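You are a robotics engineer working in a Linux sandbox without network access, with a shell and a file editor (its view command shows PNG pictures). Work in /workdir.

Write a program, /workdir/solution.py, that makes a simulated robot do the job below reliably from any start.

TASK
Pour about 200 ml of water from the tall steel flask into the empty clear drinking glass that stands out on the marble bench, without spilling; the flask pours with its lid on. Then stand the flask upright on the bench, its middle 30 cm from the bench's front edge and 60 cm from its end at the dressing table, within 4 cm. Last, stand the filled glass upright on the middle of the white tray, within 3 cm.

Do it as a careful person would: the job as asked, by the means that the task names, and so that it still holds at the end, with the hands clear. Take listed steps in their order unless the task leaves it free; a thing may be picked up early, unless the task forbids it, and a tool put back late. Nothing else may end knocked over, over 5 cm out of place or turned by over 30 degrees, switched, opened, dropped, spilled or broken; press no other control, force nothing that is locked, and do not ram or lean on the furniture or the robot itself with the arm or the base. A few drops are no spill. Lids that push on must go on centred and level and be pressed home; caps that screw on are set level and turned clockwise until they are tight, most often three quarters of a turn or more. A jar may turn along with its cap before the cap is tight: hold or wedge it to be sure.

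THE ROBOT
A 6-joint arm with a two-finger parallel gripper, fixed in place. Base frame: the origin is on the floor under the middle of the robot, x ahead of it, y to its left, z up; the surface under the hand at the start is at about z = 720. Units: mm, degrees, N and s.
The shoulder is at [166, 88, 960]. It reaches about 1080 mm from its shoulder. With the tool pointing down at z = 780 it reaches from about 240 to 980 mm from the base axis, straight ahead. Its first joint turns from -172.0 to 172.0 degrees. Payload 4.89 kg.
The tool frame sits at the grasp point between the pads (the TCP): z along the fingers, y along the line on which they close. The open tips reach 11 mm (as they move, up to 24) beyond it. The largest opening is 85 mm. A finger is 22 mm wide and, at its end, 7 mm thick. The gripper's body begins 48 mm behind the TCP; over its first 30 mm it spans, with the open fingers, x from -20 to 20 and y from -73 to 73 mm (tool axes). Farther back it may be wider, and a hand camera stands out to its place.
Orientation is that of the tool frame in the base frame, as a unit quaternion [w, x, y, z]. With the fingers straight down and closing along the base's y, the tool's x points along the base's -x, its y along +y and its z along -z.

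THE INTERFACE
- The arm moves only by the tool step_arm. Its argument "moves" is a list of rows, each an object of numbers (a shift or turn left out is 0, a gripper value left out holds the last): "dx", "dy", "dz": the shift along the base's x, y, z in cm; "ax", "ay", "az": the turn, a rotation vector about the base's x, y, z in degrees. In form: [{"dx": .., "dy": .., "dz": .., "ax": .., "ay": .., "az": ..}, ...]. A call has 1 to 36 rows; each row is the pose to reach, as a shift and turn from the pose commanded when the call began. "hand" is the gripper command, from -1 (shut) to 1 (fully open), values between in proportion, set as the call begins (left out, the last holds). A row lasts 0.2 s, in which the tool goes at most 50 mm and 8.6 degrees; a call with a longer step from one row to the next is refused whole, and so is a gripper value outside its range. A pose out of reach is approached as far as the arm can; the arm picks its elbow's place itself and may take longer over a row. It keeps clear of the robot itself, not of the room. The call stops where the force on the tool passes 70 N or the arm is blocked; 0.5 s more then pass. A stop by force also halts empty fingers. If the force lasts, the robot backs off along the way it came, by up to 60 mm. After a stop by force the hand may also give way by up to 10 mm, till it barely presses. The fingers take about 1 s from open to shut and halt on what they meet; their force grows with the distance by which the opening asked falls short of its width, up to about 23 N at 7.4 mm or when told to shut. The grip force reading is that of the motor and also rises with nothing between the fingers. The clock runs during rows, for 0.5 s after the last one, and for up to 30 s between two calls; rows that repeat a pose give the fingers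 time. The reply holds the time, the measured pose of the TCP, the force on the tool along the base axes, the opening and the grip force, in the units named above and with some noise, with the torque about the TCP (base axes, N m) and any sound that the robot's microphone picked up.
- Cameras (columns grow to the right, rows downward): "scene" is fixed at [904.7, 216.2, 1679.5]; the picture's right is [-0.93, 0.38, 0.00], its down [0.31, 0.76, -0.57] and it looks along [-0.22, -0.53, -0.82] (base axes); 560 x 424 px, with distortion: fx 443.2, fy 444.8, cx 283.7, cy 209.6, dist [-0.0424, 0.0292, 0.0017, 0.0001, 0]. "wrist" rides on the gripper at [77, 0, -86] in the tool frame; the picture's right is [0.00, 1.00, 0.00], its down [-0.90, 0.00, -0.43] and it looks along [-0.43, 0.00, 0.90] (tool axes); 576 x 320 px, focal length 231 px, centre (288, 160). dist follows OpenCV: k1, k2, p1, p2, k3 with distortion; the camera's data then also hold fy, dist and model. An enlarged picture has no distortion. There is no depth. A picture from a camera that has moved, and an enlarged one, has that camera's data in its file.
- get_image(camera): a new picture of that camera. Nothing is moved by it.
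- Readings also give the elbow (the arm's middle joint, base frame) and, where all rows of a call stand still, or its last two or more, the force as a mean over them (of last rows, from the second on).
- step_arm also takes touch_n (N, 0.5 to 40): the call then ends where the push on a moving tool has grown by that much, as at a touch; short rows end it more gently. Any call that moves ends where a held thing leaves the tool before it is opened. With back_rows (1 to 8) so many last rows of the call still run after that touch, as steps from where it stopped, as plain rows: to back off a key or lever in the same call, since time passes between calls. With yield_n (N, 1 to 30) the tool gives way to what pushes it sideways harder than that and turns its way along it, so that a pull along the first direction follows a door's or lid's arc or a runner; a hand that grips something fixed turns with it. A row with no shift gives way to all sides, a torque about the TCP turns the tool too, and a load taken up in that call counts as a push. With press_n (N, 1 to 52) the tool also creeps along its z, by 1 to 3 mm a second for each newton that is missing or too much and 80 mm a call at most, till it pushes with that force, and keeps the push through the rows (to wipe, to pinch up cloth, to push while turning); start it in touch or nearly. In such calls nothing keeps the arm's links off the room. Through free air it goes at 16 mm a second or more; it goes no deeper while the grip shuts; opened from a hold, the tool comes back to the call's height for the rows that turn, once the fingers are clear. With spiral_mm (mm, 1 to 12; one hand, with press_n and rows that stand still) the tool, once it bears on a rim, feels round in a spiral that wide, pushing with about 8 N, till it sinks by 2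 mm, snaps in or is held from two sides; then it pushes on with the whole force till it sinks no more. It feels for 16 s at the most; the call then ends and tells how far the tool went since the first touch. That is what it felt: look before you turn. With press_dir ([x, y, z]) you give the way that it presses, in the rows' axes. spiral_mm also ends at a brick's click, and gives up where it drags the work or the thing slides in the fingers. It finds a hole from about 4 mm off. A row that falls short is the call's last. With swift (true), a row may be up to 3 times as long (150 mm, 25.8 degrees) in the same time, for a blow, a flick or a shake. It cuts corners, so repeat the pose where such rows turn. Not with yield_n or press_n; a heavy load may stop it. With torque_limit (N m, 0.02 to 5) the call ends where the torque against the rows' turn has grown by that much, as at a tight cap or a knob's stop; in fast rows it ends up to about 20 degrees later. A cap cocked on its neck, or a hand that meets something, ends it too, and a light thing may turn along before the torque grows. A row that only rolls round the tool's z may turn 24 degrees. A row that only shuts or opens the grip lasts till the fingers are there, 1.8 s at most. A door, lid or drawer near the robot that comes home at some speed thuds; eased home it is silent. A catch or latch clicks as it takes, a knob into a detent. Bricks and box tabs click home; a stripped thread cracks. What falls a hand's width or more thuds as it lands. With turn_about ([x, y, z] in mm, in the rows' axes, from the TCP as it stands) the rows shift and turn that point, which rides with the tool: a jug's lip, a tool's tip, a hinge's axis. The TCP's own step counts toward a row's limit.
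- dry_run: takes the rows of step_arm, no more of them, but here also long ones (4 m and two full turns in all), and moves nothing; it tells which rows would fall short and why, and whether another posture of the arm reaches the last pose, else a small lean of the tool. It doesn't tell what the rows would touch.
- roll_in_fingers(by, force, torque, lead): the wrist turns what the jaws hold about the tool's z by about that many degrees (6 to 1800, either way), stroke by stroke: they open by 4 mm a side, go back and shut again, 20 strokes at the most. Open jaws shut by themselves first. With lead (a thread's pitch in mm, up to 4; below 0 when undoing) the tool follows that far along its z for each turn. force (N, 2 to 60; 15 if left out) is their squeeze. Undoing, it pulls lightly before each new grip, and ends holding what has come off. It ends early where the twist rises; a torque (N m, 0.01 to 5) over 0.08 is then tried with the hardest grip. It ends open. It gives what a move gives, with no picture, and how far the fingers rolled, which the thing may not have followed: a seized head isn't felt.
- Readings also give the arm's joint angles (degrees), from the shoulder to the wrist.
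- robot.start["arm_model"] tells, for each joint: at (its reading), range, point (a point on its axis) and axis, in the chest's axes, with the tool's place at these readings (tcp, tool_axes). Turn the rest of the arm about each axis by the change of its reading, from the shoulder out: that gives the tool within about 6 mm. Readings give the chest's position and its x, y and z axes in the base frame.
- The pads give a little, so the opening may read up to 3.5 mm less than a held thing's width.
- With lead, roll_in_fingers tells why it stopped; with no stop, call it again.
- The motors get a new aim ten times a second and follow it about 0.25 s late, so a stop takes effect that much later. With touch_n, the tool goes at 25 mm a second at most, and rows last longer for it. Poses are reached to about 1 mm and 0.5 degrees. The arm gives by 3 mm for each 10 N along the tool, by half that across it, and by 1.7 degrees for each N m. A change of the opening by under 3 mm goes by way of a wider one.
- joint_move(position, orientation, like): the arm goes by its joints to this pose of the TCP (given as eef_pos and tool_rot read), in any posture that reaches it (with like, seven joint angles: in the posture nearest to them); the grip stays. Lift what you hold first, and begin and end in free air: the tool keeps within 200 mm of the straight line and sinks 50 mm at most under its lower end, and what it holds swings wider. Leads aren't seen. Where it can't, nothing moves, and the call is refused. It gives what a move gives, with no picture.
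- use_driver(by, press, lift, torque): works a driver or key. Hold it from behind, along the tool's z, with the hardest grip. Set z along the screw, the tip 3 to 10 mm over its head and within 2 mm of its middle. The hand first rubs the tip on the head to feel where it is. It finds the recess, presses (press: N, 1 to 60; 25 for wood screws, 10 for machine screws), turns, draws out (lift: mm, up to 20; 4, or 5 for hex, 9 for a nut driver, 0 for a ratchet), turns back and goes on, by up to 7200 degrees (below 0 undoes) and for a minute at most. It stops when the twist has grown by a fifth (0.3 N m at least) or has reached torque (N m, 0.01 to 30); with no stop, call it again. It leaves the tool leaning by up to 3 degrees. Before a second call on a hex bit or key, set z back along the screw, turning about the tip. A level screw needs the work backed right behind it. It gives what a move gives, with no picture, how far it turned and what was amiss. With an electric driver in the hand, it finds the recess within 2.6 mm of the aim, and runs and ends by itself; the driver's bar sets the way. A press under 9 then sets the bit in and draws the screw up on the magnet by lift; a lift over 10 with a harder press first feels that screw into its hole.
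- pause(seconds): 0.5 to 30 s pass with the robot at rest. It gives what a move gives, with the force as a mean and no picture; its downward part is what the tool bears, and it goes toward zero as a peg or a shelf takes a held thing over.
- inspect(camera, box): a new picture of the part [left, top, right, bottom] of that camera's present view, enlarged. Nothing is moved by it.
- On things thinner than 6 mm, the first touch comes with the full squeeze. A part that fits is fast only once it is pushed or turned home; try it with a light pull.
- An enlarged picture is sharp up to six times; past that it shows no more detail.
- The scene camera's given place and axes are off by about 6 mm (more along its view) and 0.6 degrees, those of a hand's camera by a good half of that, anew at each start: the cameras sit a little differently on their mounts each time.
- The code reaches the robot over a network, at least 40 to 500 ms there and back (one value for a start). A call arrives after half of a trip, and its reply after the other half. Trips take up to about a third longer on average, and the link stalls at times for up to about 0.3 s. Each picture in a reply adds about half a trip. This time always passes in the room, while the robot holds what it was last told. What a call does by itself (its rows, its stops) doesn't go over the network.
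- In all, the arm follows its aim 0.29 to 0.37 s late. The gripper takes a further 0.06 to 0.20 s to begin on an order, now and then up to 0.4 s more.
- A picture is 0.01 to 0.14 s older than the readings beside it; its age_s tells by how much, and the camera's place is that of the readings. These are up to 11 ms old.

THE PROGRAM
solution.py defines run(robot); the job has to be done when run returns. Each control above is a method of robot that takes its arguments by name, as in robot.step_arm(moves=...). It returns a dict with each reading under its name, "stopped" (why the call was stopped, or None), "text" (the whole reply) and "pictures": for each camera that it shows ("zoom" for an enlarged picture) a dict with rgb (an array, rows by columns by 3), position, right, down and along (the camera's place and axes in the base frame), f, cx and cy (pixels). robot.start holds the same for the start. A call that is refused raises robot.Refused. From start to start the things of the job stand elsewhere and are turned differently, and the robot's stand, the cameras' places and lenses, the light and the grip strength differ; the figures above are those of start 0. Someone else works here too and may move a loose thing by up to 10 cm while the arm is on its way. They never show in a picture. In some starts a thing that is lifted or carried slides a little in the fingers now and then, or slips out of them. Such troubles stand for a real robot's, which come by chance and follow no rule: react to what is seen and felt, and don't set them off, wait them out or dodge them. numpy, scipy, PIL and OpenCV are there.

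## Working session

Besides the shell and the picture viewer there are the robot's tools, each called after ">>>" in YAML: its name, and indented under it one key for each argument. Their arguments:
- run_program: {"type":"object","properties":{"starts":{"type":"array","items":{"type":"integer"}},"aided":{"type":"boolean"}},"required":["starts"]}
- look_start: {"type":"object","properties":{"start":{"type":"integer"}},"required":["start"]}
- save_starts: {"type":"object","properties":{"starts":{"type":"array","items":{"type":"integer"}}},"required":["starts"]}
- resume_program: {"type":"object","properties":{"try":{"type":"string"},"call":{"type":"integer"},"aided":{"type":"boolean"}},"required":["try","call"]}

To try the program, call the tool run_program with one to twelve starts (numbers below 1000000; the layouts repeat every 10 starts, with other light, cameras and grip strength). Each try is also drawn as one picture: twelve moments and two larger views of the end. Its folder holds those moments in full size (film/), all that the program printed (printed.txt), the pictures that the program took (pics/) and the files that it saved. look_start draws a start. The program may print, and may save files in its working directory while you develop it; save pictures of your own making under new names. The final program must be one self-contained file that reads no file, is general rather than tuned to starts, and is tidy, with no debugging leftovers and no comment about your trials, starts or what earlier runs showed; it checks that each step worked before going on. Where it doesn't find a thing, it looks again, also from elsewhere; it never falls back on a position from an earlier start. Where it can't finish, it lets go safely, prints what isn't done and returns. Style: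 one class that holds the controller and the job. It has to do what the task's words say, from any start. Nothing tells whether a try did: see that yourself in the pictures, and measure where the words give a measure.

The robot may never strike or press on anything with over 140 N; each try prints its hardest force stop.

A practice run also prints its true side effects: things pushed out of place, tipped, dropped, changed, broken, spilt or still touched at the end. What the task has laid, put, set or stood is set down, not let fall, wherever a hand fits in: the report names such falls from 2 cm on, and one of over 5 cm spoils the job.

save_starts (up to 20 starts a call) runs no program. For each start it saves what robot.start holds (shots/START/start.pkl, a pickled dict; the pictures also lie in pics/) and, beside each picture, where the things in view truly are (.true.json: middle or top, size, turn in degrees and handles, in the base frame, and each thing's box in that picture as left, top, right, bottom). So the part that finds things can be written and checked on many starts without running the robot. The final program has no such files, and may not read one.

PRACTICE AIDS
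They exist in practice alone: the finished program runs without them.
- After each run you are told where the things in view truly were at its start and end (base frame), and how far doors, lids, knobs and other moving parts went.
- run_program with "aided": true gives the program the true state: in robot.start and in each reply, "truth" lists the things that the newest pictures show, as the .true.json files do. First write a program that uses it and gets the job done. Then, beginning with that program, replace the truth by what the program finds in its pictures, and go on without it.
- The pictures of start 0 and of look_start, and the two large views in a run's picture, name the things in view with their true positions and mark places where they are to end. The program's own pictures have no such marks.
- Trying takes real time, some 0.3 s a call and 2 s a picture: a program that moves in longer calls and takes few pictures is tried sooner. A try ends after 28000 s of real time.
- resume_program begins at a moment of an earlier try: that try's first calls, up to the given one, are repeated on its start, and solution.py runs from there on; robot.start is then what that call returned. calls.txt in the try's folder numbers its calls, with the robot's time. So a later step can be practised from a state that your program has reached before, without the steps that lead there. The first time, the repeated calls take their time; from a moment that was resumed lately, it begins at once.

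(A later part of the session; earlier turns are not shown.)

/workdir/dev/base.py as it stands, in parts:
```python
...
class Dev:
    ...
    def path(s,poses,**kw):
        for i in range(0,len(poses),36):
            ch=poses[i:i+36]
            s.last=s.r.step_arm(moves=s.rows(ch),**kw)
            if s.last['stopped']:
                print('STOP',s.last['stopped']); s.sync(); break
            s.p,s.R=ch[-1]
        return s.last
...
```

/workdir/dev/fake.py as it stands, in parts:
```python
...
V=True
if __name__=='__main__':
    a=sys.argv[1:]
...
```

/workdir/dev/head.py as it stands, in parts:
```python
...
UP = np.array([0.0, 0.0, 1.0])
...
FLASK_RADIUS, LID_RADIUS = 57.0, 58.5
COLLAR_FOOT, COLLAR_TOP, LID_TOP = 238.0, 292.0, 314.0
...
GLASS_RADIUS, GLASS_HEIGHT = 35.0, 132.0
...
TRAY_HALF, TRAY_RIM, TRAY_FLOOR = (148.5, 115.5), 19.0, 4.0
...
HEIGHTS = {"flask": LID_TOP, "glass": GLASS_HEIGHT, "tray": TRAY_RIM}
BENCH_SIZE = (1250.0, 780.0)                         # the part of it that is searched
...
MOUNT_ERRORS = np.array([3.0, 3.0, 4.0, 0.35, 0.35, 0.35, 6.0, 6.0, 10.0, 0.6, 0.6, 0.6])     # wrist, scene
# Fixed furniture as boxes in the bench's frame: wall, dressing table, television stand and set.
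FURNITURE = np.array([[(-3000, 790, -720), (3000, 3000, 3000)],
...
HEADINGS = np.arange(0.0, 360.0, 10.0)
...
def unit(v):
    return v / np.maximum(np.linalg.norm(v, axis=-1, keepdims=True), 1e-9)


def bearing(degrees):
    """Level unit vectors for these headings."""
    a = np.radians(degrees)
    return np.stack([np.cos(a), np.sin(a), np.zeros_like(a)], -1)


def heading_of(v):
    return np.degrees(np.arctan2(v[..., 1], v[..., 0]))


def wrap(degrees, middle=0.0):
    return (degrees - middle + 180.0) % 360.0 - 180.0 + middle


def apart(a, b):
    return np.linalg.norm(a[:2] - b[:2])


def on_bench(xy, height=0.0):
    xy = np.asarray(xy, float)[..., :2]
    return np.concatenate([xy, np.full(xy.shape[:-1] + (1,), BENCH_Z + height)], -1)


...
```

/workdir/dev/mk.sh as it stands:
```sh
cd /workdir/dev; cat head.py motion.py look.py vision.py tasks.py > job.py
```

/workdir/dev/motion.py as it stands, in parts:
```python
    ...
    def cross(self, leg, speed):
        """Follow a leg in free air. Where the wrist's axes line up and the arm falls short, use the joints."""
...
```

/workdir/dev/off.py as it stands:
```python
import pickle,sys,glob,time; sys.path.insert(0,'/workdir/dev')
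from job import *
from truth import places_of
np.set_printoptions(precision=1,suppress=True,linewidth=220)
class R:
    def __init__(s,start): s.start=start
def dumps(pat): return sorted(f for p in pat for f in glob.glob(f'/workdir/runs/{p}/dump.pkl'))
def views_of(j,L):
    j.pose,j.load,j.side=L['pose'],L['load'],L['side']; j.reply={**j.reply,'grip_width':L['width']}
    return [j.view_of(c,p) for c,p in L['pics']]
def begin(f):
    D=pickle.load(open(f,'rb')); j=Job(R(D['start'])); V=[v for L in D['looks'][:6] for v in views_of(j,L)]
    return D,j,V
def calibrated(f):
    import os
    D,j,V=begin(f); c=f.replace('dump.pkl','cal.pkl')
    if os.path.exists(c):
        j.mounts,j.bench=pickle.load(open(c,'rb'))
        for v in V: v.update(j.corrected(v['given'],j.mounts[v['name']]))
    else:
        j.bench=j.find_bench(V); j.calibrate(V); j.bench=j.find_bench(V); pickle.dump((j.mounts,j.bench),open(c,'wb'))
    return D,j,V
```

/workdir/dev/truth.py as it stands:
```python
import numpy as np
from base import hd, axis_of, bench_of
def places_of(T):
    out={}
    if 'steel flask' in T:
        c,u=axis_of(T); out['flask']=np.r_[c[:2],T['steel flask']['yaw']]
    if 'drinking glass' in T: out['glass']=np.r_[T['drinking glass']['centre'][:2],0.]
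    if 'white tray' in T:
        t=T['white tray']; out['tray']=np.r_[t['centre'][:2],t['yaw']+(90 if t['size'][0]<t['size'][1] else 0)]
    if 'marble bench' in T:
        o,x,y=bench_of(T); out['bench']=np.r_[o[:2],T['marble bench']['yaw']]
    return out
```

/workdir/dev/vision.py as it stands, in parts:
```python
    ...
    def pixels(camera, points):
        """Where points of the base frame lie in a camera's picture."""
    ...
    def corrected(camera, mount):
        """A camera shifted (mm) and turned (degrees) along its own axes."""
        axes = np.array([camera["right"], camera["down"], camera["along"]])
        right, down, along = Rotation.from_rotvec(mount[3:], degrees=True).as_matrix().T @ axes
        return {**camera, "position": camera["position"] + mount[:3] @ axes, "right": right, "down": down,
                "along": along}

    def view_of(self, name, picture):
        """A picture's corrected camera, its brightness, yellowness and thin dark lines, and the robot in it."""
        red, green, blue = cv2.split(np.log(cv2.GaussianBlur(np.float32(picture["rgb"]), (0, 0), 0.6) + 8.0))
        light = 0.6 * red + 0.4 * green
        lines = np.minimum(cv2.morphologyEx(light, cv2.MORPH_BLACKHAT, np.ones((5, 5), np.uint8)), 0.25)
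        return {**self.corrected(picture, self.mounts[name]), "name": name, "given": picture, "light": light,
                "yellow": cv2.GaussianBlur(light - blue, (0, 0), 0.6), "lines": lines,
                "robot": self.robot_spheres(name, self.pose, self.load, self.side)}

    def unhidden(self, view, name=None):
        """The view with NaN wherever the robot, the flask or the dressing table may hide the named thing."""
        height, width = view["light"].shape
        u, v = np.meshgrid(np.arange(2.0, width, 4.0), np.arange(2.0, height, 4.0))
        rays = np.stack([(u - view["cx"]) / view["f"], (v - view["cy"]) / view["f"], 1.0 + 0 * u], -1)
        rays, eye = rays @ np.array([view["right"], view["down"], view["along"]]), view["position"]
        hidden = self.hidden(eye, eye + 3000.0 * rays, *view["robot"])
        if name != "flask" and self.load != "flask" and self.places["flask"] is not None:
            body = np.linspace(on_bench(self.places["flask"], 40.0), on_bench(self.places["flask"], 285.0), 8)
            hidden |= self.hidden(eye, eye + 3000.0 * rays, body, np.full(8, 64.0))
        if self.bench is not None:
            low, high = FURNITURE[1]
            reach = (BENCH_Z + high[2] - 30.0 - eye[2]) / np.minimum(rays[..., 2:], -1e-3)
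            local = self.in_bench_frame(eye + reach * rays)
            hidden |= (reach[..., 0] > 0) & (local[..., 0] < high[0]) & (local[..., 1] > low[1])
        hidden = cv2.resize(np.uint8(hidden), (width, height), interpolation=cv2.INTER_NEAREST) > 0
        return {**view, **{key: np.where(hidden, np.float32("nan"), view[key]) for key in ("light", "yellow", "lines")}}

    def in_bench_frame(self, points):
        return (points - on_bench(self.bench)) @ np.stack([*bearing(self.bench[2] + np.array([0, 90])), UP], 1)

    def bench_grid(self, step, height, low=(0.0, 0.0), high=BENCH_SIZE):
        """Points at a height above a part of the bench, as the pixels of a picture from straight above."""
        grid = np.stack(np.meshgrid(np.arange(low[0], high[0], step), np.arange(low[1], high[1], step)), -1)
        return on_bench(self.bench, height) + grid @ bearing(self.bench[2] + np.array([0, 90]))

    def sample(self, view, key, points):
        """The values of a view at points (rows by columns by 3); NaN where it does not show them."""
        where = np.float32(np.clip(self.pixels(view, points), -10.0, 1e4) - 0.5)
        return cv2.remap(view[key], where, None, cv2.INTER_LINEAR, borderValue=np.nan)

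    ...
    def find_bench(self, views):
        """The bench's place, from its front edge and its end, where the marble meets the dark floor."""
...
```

View /tmp/a.png

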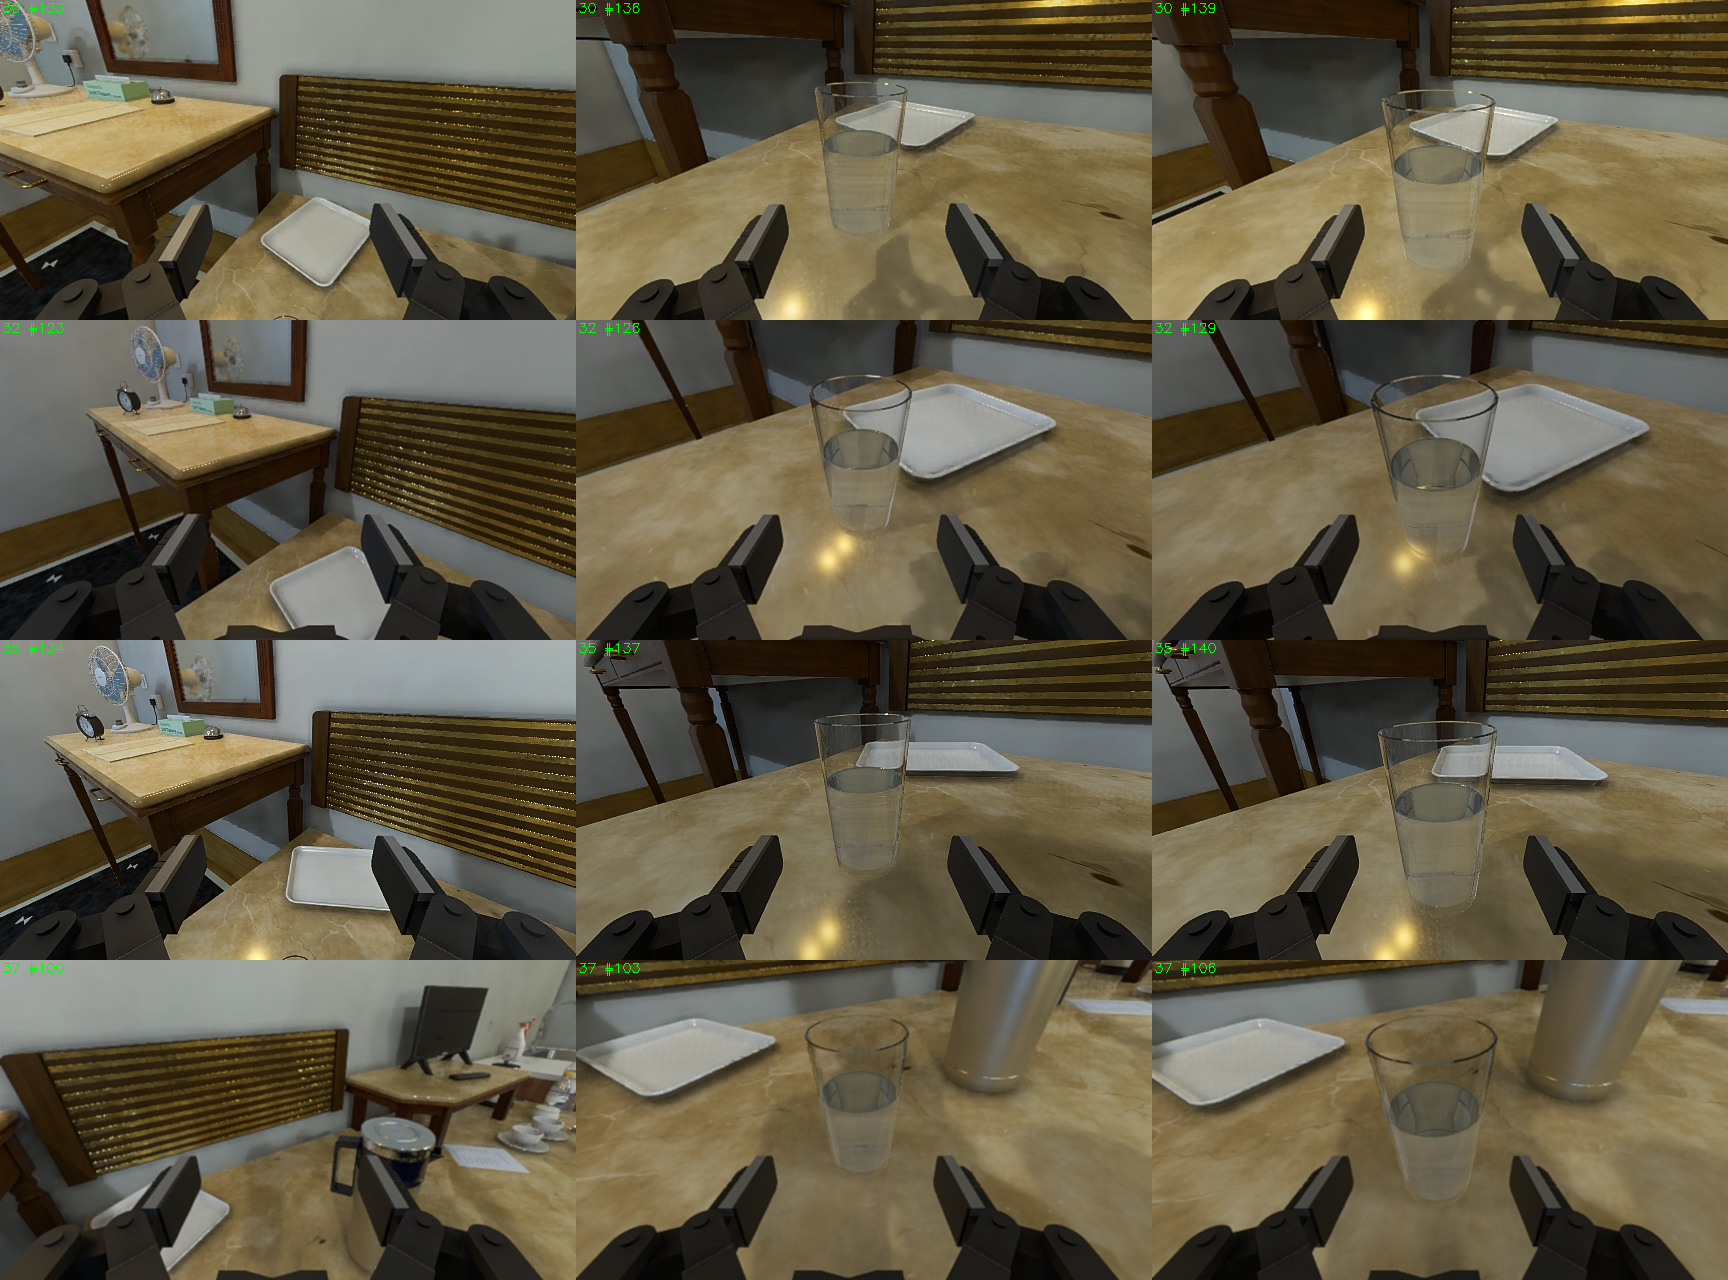

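View /tmp/b.png

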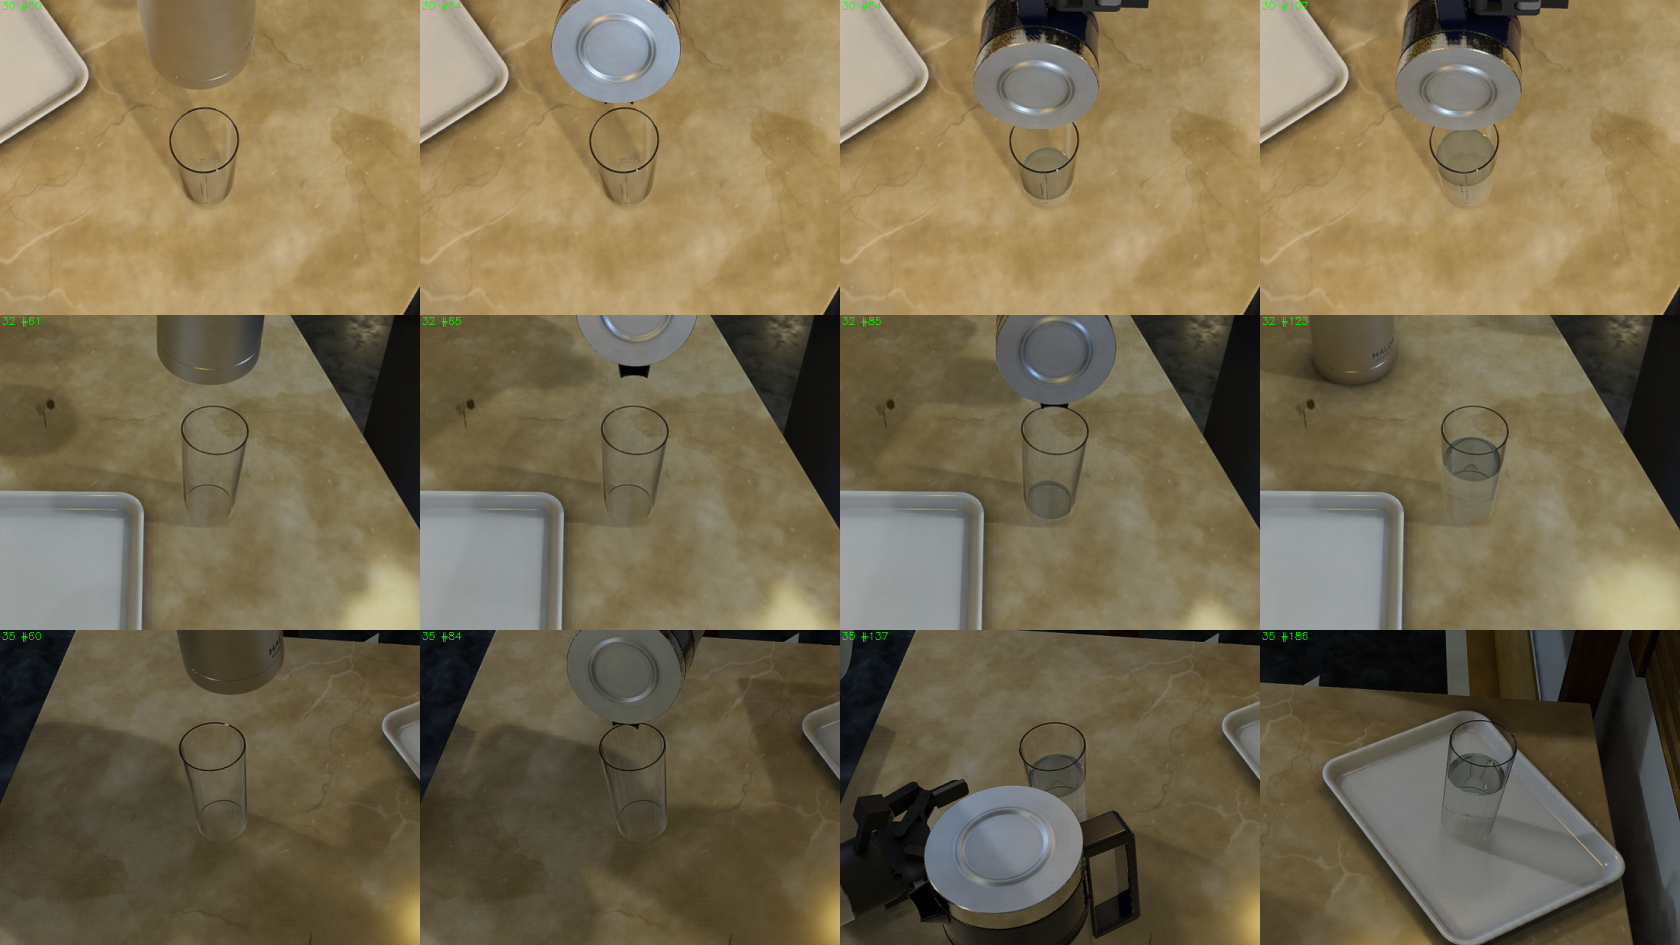

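```bash
cd /workdir/dev && cat > finding.py <<'E'

    # ------------------------------------------------------------------ finding the things

    @staticmethod
    def flask_edges(eyes):
        """The edges of the flask's dark parts as eyes in its own frame see them: points, directions, in sight."""
        points, tangents = [], []
        for middle, along, half in HANDLE_BARS:
            line = middle + np.linspace(-1, 1, max(int(np.max(along) / 4), 4))[:, None] * along
            for way in (1, -1):
                points.append(line + half * np.tanh(6.0 * unit(np.cross(line - eyes, way * np.array(along)))))
                tangents.append(way * unit(np.array(along)) + 0 * points[-1])
        line = np.linspace(COLLAR_FOOT + 5.0, COLLAR_TOP - 5.0, 8)[:, None] * UP
        span = np.maximum(np.linalg.norm(eyes[..., :2], axis=-1, keepdims=True), 1.2 * FLASK_RADIUS)
        for way in (1, -1):
            aside = unit(np.cross(line - eyes, way * UP)) / np.sqrt(1 - (FLASK_RADIUS / span) ** 2)
            points.append(line + FLASK_RADIUS * aside)
            tangents.append(way * UP + 0 * points[-1])
        radial = bearing(heading_of(eyes) + np.linspace(-55.0, 55.0, 14))
        points = np.concatenate(points + [FLASK_RADIUS * radial + COLLAR_FOOT * UP], 1)
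        tangents = np.concatenate(tangents + [np.cross(UP, radial)], 1)
        rays = eyes - points
        below_lid = np.clip((LID_TOP - points[..., 2]) / np.maximum(rays[..., 2], 1.0), 0.0, 1.0)
        nearest = np.clip(-np.sum((points * rays)[..., :2], -1) / np.sum(rays[..., :2] ** 2, -1), 0.0, below_lid)
        return points, tangents, np.linalg.norm((points + nearest[..., None] * rays)[..., :2], axis=-1) > 55.0

    def edges(self, name, eyes):
        """A thing's edges in its own frame, by kind. Seen from the eye, the thing is to an edge's left."""
        radial = bearing(HEADINGS)
        if name == "glass":
            return {"lines": (GLASS_RADIUS * radial + GLASS_HEIGHT * UP, np.cross(UP, radial), True)}
        if name == "flask":
            steep = unit(eyes - LID_TOP * UP)[..., 2] > 0.25
            return {"tone": self.flask_edges(eyes),
                    "yellow": (LID_RADIUS * radial + LID_TOP * UP, np.cross(UP, radial), steep)}
        outward = bearing(np.repeat([0.0, 90.0, 180.0, 270.0], 12))
        along = np.cross(UP, outward)
        points = (outward + np.tile(np.linspace(-0.8, 0.8, 12), 4)[:, None] * along) * (*TRAY_HALF, 0.0)
        return {"yellow": (points + TRAY_RIM * UP, along, True)}

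    def evidence(self, name, views, places, blur):
        """For a thing at each of these places: how well the views bear it out, and how much of it they can see."""
        origins, axes = on_bench(places)[:, None], Rotation.from_euler("z", places[:, 2:], degrees=True).as_matrix()
        if name == "glass" and self.places["tray"] is not None:
            origins[np.linalg.norm(places[:, :2] - self.places["tray"][:2], axis=1) < 100.0] += TRAY_FLOOR * UP
        score = sight = 0.0
        for view in views:
            eyes = (view["position"] - origins) @ axes
            for key, (points, tangents, shown) in self.edges(name, eyes).items():
                rays = points - eyes
                reach = np.maximum(blur, 1.2 * np.linalg.norm(rays, axis=-1, keepdims=True) / view["f"])
                outward = reach * unit(np.cross(rays, tangents))
                weights, clear, usual, worth = EDGE_KINDS[key]
                contrast = sum(weight * self.sample(view, key, origins + (points + step * outward) @ axes.swapaxes(1, 2))
                               for step, weight in weights.items())
                shown = shown & ~np.isnan(contrast)
                score += worth * np.where(shown, np.clip(contrast / clear, -0.3, 1.0) - usual, 0.0).mean(1)
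                sight += worth * shown.mean(1)
        return score, sight

    def candidates(self, name, views, near):
        """The likeliest places of a thing, from a round mark at its top in views rectified to that height."""
        key, step, inner, outer = MARKS[name]
        low, high = np.zeros(2), np.array(BENCH_SIZE)
        if near is not None:
            middle = self.in_bench_frame(on_bench(near))[:2]
            low, high = middle - 130.0, middle + 130.0
        border = int(outer[1] / step)
        grid = self.bench_grid(step, HEIGHTS[name], low - border * step, high + border * step)
        radius = np.hypot(*np.mgrid[-border:border + 1, -border:border + 1]) * step
        mark = (inner[0] <= radius) & (radius <= inner[1])
        rings = [np.float32(ring / ring.sum()) for ring in (mark, (outer[0] <= radius) & (radius <= outer[1]) & ~mark)]
        total = 0.0
        for view in views:
            values = self.sample(view, key, grid) * (1.0 if key == "lines" else -1.0)
            shares, sums = ([cv2.filter2D(np.float32(layer), -1, ring) for ring in rings]
                            for layer in (~np.isnan(values), np.nan_to_num(values)))
            inside, around = np.array(sums) / np.maximum(shares, 0.05)
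            total += np.minimum(*shares) * np.clip((inside - around) / EDGE_KINDS[key][1], -0.3, 1.5)
        total, grid = total[border:-border, border:-border], grid[border:-border, border:-border]
        peaks = total == cv2.dilate(total, np.ones((9, 9), np.uint8))
        return grid[peaks][np.argsort(-total[peaks])[:4], :2]

    def find(self, name, views, near=None):
        """A thing's place from these views, anywhere on the bench or near a place. None if it is not seen."""
        def best_of(places, blur):
            score = self.evidence(name, views, places, blur)[0]
            if near is not None:
                off = np.c_[places[:, :2] - near[:2], wrap(places[:, 2] - near[2])]
                score = score - 0.04 * np.tanh(np.linalg.norm(off, axis=1) / 15.0)
            return score.max(), places[score.argmax()]

        def around(place, step, turns):
            return place + np.array(list(itertools.product(*[step * np.arange(-1, 2)] * 2, turns)))

        def refined(place):
            for blur in blurs:
                turns = (0.0,) if name == "glass" else 0.6 * blur * np.arange(-1, 2)
                for _ in range(4):
                    (score, place), old = best_of(around(place, 0.7 * blur, turns), blur), place
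                    if np.array_equal(place, old):
                        break
            return score, place

        views = [self.unhidden(view, name) for view in views]
        blurs = {"flask": (5.0, 3.0, 1.5), "glass": (2.0, 1.2), "tray": (14.0, 7.0, 3.5, 2.0)}[name]
        turns = {"flask": HEADINGS, "glass": (0.0,), "tray": HEADINGS[:18]}[name]
        starts = [best_of(around(np.r_[xy, 0.0], blurs[0], turns), blurs[0])[1]
                  for xy in self.candidates(name, views, near)]
        if near is not None:
            starts.append(near)
        results = sorted(map(refined, starts), key=lambda result: -result[0])
        score, place = results[0]
        self.debug = results, self.evidence(name, views, place[None], blurs[-1])
        return place if score > FOUND else None
E
python - <<'E'
import re
h=open('head.py').read()
h=h.replace('''# Fixed furniture as boxes''','''# The bars of the flask's handle: middle, half length, half section.
HANDLE_BARS = (((100.0, 0.0, 216.0), (0.0, 0.0, 54.0), (5.0, 12.5, 0.0)),
               ((60.0, 0.0, 196.0), (0.0, 0.0, 32.0), (3.0, 12.5, 0.0)),
               ((80.0, 0.0, 275.0), (12.0, 0.0, 0.0), (0.0, 12.5, 7.0)),
               ((80.0, 0.0, 155.0), (12.0, 0.0, 0.0), (0.0, 12.5, 5.0)))
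# Kinds of edge: weights by steps outwards, a clear contrast, the share of it that chance gives, and their worth.
EDGE_KINDS = {"tone": ({1.0: 1.0, -1.0: -1.0}, 0.6, 0.25, 1.5),
              "yellow": ({1.0: 1.0, -1.0: -1.0}, 0.2, 0.25, 0.7),
              "lines": ({0.0: 1.0, 2.5: -0.5, -2.5: -0.5}, 0.08, 0.15, 1.0)}
# A round mark at the top of each thing: what it shows in, the grid's step, its radii and those of its surround.
MARKS = {"flask": ("yellow", 4.0, (0.0, 54.0), (62.0, 80.0)),
         "glass": ("lines", 2.0, (33.0, 37.0), (27.0, 43.0)),
         "tray": ("yellow", 8.0, (0.0, 110.0), (185.0, 215.0))}
FOUND = 0.15                                         # the least evidence for a thing
# Fixed furniture as boxes''')
open('head.py','w').write(h)
v=open('vision.py').read()
v=v.replace('''        return {**self.corrected(picture, self.mounts[name]), "name": name, "given": picture, "light": light,
                "yellow": cv2.GaussianBlur(light - blue, (0, 0), 0.6), "lines": lines,
''','''        yellow = cv2.GaussianBlur(light - blue, (0, 0), 0.6)
        return {**self.corrected(picture, self.mounts[name]), "name": name, "given": picture, "light": light,
                "yellow": yellow, "tone": light + yellow, "lines": lines,
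''').replace('for key in ("light", "yellow", "lines")}}','for key in ("light", *EDGE_KINDS)}}')
open('vision.py','w').write(v)
E
echo 'cd /workdir/dev; cat head.py motion.py look.py vision.py finding.py tasks.py > job.py' > mk.sh; sh mk.sh
cat > t_sur.py <<'E'
from off import *
def err(n,p,T):
    if p is None: return None
    e=p-T; e[2]=0 if n=='glass' else wrap(e[2]) if n=='flask' else wrap(2*e[2])/2
    return e
if __name__=='__main__':
  for f in dumps(sys.argv[1:]):
    D,j,V=calibrated(f); T=places_of(D['looks'][5]['T']); s=f.split('/')[3]
    for n in j.places:
        t=time.time(); j.places[n]=p=j.find(n,V); res,ev=j.debug
        other=[r[0] for r in res if apart(r[1],T[n])>15]
        s+=f" | {n} {err(n,p,T[n])} s{res[0][0]:.2f}/{ev[1][0]:.1f} alt {max(other,default=-9):.2f} {time.time()-t:.1f}s"
    print(s)
E
python t_sur.py '019*' '018*'
```

```text
018_start20 | flask [-1.1 -0.2 -1.3] s8.69/19.2 alt -0.27 2.3s | glass [0.4 0.4 0. ] s5.16/6.6 alt 1.73 1.2s | tray [-4.   0.9  0.1] s2.30/3.6 alt 0.50 0.7s
018_start21 | flask [ 1.   0.6 -0.2] s8.85/16.7 alt -0.17 2.0s | glass [1.1 0.4 0. ] s6.52/8.0 alt 1.25 0.9s | tray [-0.4  2.2  0.3] s3.63/5.3 alt 0.47 0.4s
018_start22 | flask [-0.  -0.7  0.7] s8.73/20.6 alt -0.38 1.6s | glass [ 0.6 -1.9  0. ] s4.87/6.0 alt 2.43 0.9s | tray [-43.1  13.6 -89.1] s0.85/5.2 alt 0.85 0.4s
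018_start23 | flask [-0.7  1.4  1. ] s9.01/20.4 alt -0.56 1.8s | glass [-0.1 -0.6  0. ] s6.51/8.0 alt 1.31 1.1s | tray [-47.   15.1 -89.3] s1.02/6.1 alt 1.02 0.6s
018_start24 | flask [ 2.5  0.4 -0.8] s9.27/20.6 alt 0.07 1.8s | glass [1.3 0.5 0. ] s6.75/8.0 alt 1.23 1.2s | tray [-1.  -0.3  0. ] s3.31/5.6 alt 0.18 0.5s
018_start25 | flask [-1.  -0.7 -1.2] s9.34/20.0 alt -0.35 2.5s | glass [-1.7  0.8  0. ] s5.25/6.4 alt 2.61 1.3s | tray [-4.3  0.2 -0.6] s3.42/5.1 alt 0.28 0.7s
018_start26 | flask [ 1.8  2.3 -4.2] s4.90/9.0 alt -0.34 2.0s | glass [-0.6 -0.   0. ] s6.53/7.9 alt 2.01 1.1s | tray [-1.9  3.5  0.1] s4.51/6.9 alt 0.43 0.6s
018_start27 | flask None s-0.41/8.9 alt -0.41 1.8s | glass [ 0.4 -0.6  0. ] s5.53/7.3 alt 2.06 1.0s | tray [-4.1 -2.5 -0.1] s3.25/6.6 alt 0.88 0.6s
018_start28 | flask [-0.6  1.6 -0.1] s5.28/9.8 alt 0.34 1.8s | glass [-1.4  1.4  0. ] s6.25/7.8 alt 2.86 1.1s | tray [-5.4  2.2  0.5] s3.29/5.5 alt 0.17 0.6s
018_start29 | flask [-0.8 -0.  -0.3] s6.96/16.9 alt -0.50 1.7s | glass [0.8 0.6 0. ] s5.94/7.1 alt 1.70 0.9s | tray [-1.4 -1.5 -0.3] s4.46/6.4 alt 0.52 0.5s
019_start30 | flask [ 0.8 -0.1 -0.9] s10.11/20.8 alt -0.75 1.6s | glass [-0.2  0.1  0. ] s6.37/7.6 alt 2.85 1.1s | tray [-20.1  37.9  -0.1] s1.09/5.9 alt 1.09 0.6s
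019_start31 | flask [-0.9 -2.3 -0.1] s6.74/17.2 alt -1.04 2.0s | glass [-2.7 -0.9  0. ] s6.61/8.7 alt 1.02 1.3s | tray [ 41.7  -3.3 -88.1] s1.20/6.3 alt 1.20 0.8s
019_start32 | flask [ 1.3 -0.4 -0.8] s9.45/18.8 alt -0.44 1.8s | glass [0.7 0.  0. ] s5.90/7.1 alt 2.18 1.0s | tray [ -6.9 -43.7  89. ] s1.30/6.0 alt 1.30 0.4s
019_start33 | flask [ 1.2 -0.6  0.9] s7.96/14.9 alt -0.69 1.4s | glass [ 0.8 -0.3  0. ] s7.05/8.4 alt 0.63 1.0s | tray [-1.5  0.9  0. ] s4.65/6.8 alt 0.56 0.4s
019_start34 | flask [ 1.6  0.4 -0.2] s7.59/20.5 alt 0.60 1.6s | glass [0.9 0.8 0. ] s5.71/7.4 alt 0.61 1.0s | tray [-0.7 -0.7  0. ] s2.39/4.6 alt -0.01 0.4s
019_start35 | flask None s-0.39/15.2 alt -0.39 2.2s | glass [0.5 1.5 0. ] s5.68/6.9 alt 0.69 1.1s | tray [-2.7  1.1  0.3] s3.90/6.3 alt 0.81 0.8s
019_start36 | flask [-1.1  0.2  1.1] s7.81/14.0 alt -0.18 1.5s | glass [-0.4 -0.8  0. ] s6.51/8.1 alt 2.68 1.0s | tray [-1.1  2.1  0.1] s4.64/6.7 alt 0.36 0.5s
019_start37 | flask [-0.  -1.1 -0.1] s8.33/20.3 alt 0.22 1.4s | glass [-0.3 -0.3  0. ] s5.20/6.6 alt 1.08 0.9s | tray [-45.1   5.4 -89.4] s1.32/5.2 alt 1.32 0.4s
019_start38 | flask [ 1.5  2.7 -3.1] s4.41/8.3 alt 0.03 1.3s | glass [-1.9  0.9  0. ] s5.36/7.0 alt 2.91 0.8s | tray [-3.9  3.8  0.2] s3.32/5.5 alt 1.48 0.6s
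019_start39 | flask None s-1.01/13.8 alt -1.01 1.8s | glass [ 0.1 -0.2  0. ] s5.79/7.0 alt 1.72 0.9s | tray [-3.5 -2.6 -0.3] s3.93/6.3 alt 0.08 0.4s
```

```bash
cd /workdir/dev && cat > /tmp/v.py <<'E'
import sys; sys.path.insert(0,'/workdir/dev')
from off import *
rows=[]
for r in sys.argv[1:]:
    D,j,V=calibrated(f'/workdir/runs/{r}/dump.pkl'); T=places_of(D['looks'][5]['T'])
    ims=[]
    for v in [v for v in V if v['name']=='wrist']+[V[-1]]:
        im=v['given']['rgb'].copy(); u=j.unhidden(v,'flask'); im[np.isnan(u['light'])]//=2
        for p in j.pixels(v,on_bench(T['flask'],314)+58.5*bearing(HEADINGS)): cv2.circle(im,tuple(np.clip(p,-99,999).astype(int).tolist()),1,(255,0,0))
        ims.append(cv2.resize(im,(432,240)))
    ims.append(0*ims[0]); rows+= [np.hstack(ims[:4]),np.hstack(ims[4:])]
    print(r,j.candidates('flask',[j.unhidden(v,'flask') for v in V],None)-T['flask'][:2])
cv2.imwrite('/tmp/a.png',np.vstack(rows)[...,::-1])
E
python /tmp/v.py 018_start27 019_start35 019_start39
```

```text
018_start27 [[ -12.3  353.1]
 [ -12.1  289.1]
 [ 123.4  437.5]
 [-385.4  663.8]]
019_start35 [[-162.   266.7]
 [-206.4  386.6]
 [-162.4  390.7]
 [-109.5  126.9]]
019_start39 [[ -38.   159.5]
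 [-225.3  328.6]
 [-284.5  280.3]
 [-176.7  178.8]]
```

View /tmp/a.png

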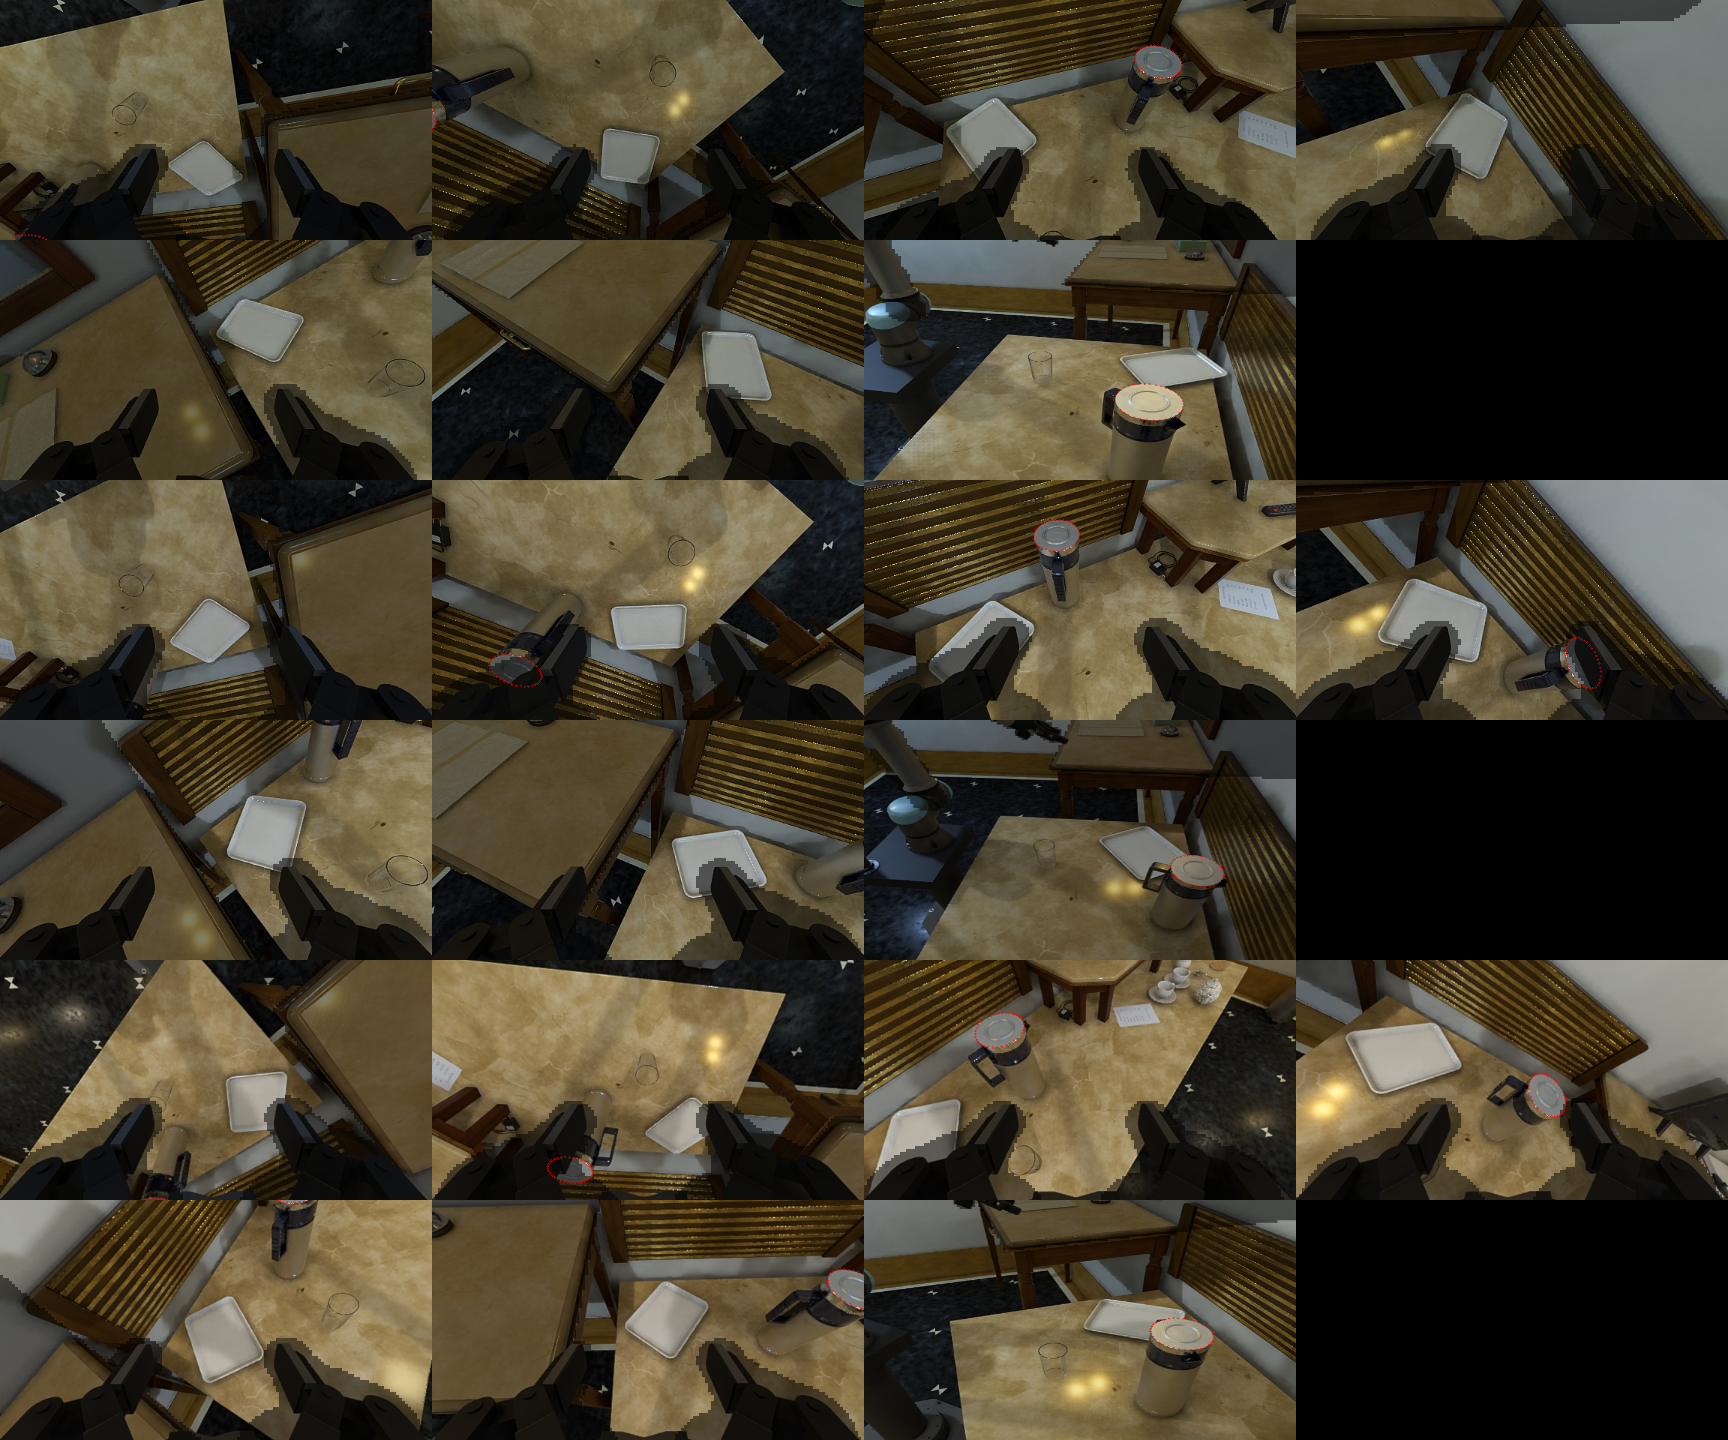

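```bash
cd /workdir/dev && cat > /tmp/v.py <<'E'
import sys; sys.path.insert(0,'/workdir/dev')
from off import *
for f in dumps(['019*']):
    D,j,V=begin(f); T=places_of(D['looks'][5]['T']); b=j.find_bench(V[:2]); db=j.debug_bench; j.bench=T['bench']
    facing=D['looks'][5]['pose'][3]-18
    c=on_bench(T['bench'])+np.array([420,400])@bearing(T['bench'][2]+np.array([0,90]))
    print(f.split('/')[3],'robot',j.in_bench_frame(np.zeros(3))[:2],'bench hd %.0f'%T['bench'][2],'facing %.0f'%facing,'centre %.0f %.0f'%(heading_of(c),np.hypot(*c[:2])),'tcp0',np.array(D['start']['eef_pos']),'steep only',None if b is None else b-T['bench'],np.array(db))
E
python /tmp/v.py
```

```text
019_start30 robot [ 710.4 -360.2] bench hd -135 facing -37 centre -24 814 tcp0 [ 495.  -272.8 1119.6] steep only [ -2.5  -2.9 360.4] [33.7 17.2]
019_start31 robot [ 609.9 -409.7] bench hd -135 facing -19 centre -32 832 tcp0 [ 593.3 -230.3 1114.9] steep only [ -2.1   5.3 360.8] [20.8 16.8]
019_start32 robot [ 660.2 -310. ] bench hd -135 facing -39 centre -26 750 tcp0 [ 461.  -293.1 1110.4] steep only [  0.7  -8.1 359.8] [30.  20.2]
019_start33 robot [ 660.2 -410.4] bench hd -135 facing -29 centre -28 845 tcp0 [ 479.7 -278.1 1188.1] steep only [  0.5  -2.1 359.8] [26.9 16. ]
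019_start34 robot [ 210. -310.] bench hd -90 facing -29 centre -16 740 tcp0 [ 286.8 -402.1 1180.7] steep only [ -6.    9.5 360. ] [26.  17.2]
019_start35 robot [ 310. -210.] bench hd -90 facing 5 centre -10 620 tcp0 [ 558.5   50.3 1152.6] steep only [ -2.7   4.  360.4] [11.4 19.5]
019_start36 robot [ 710.4 -360.2] bench hd -135 facing -25 centre -24 814 tcp0 [ 574.6  -27.9 1144.9] steep only [  3.8   4.9 359.6] [28. 16.]
019_start37 robot [ 360. -260.] bench hd -90 facing -17 centre -5 663 tcp0 [ 272.9 -336.9 1095. ] steep only [  5.9  -7.7 359.2] [29.9 21.1]
019_start38 robot [ 609.9 -409.7] bench hd -135 facing -14 centre -32 832 tcp0 [ 538.4  159.8 1132.1] steep only [  0.9   4.8 360. ] [18.3 15.6]
019_start39 robot [ 110. -310.] bench hd -45 facing 26 centre 21 775 tcp0 [ 545.8  128.  1108.2] steep only [ -4.2  -5.4 360.4] [22.5 21.4]
```

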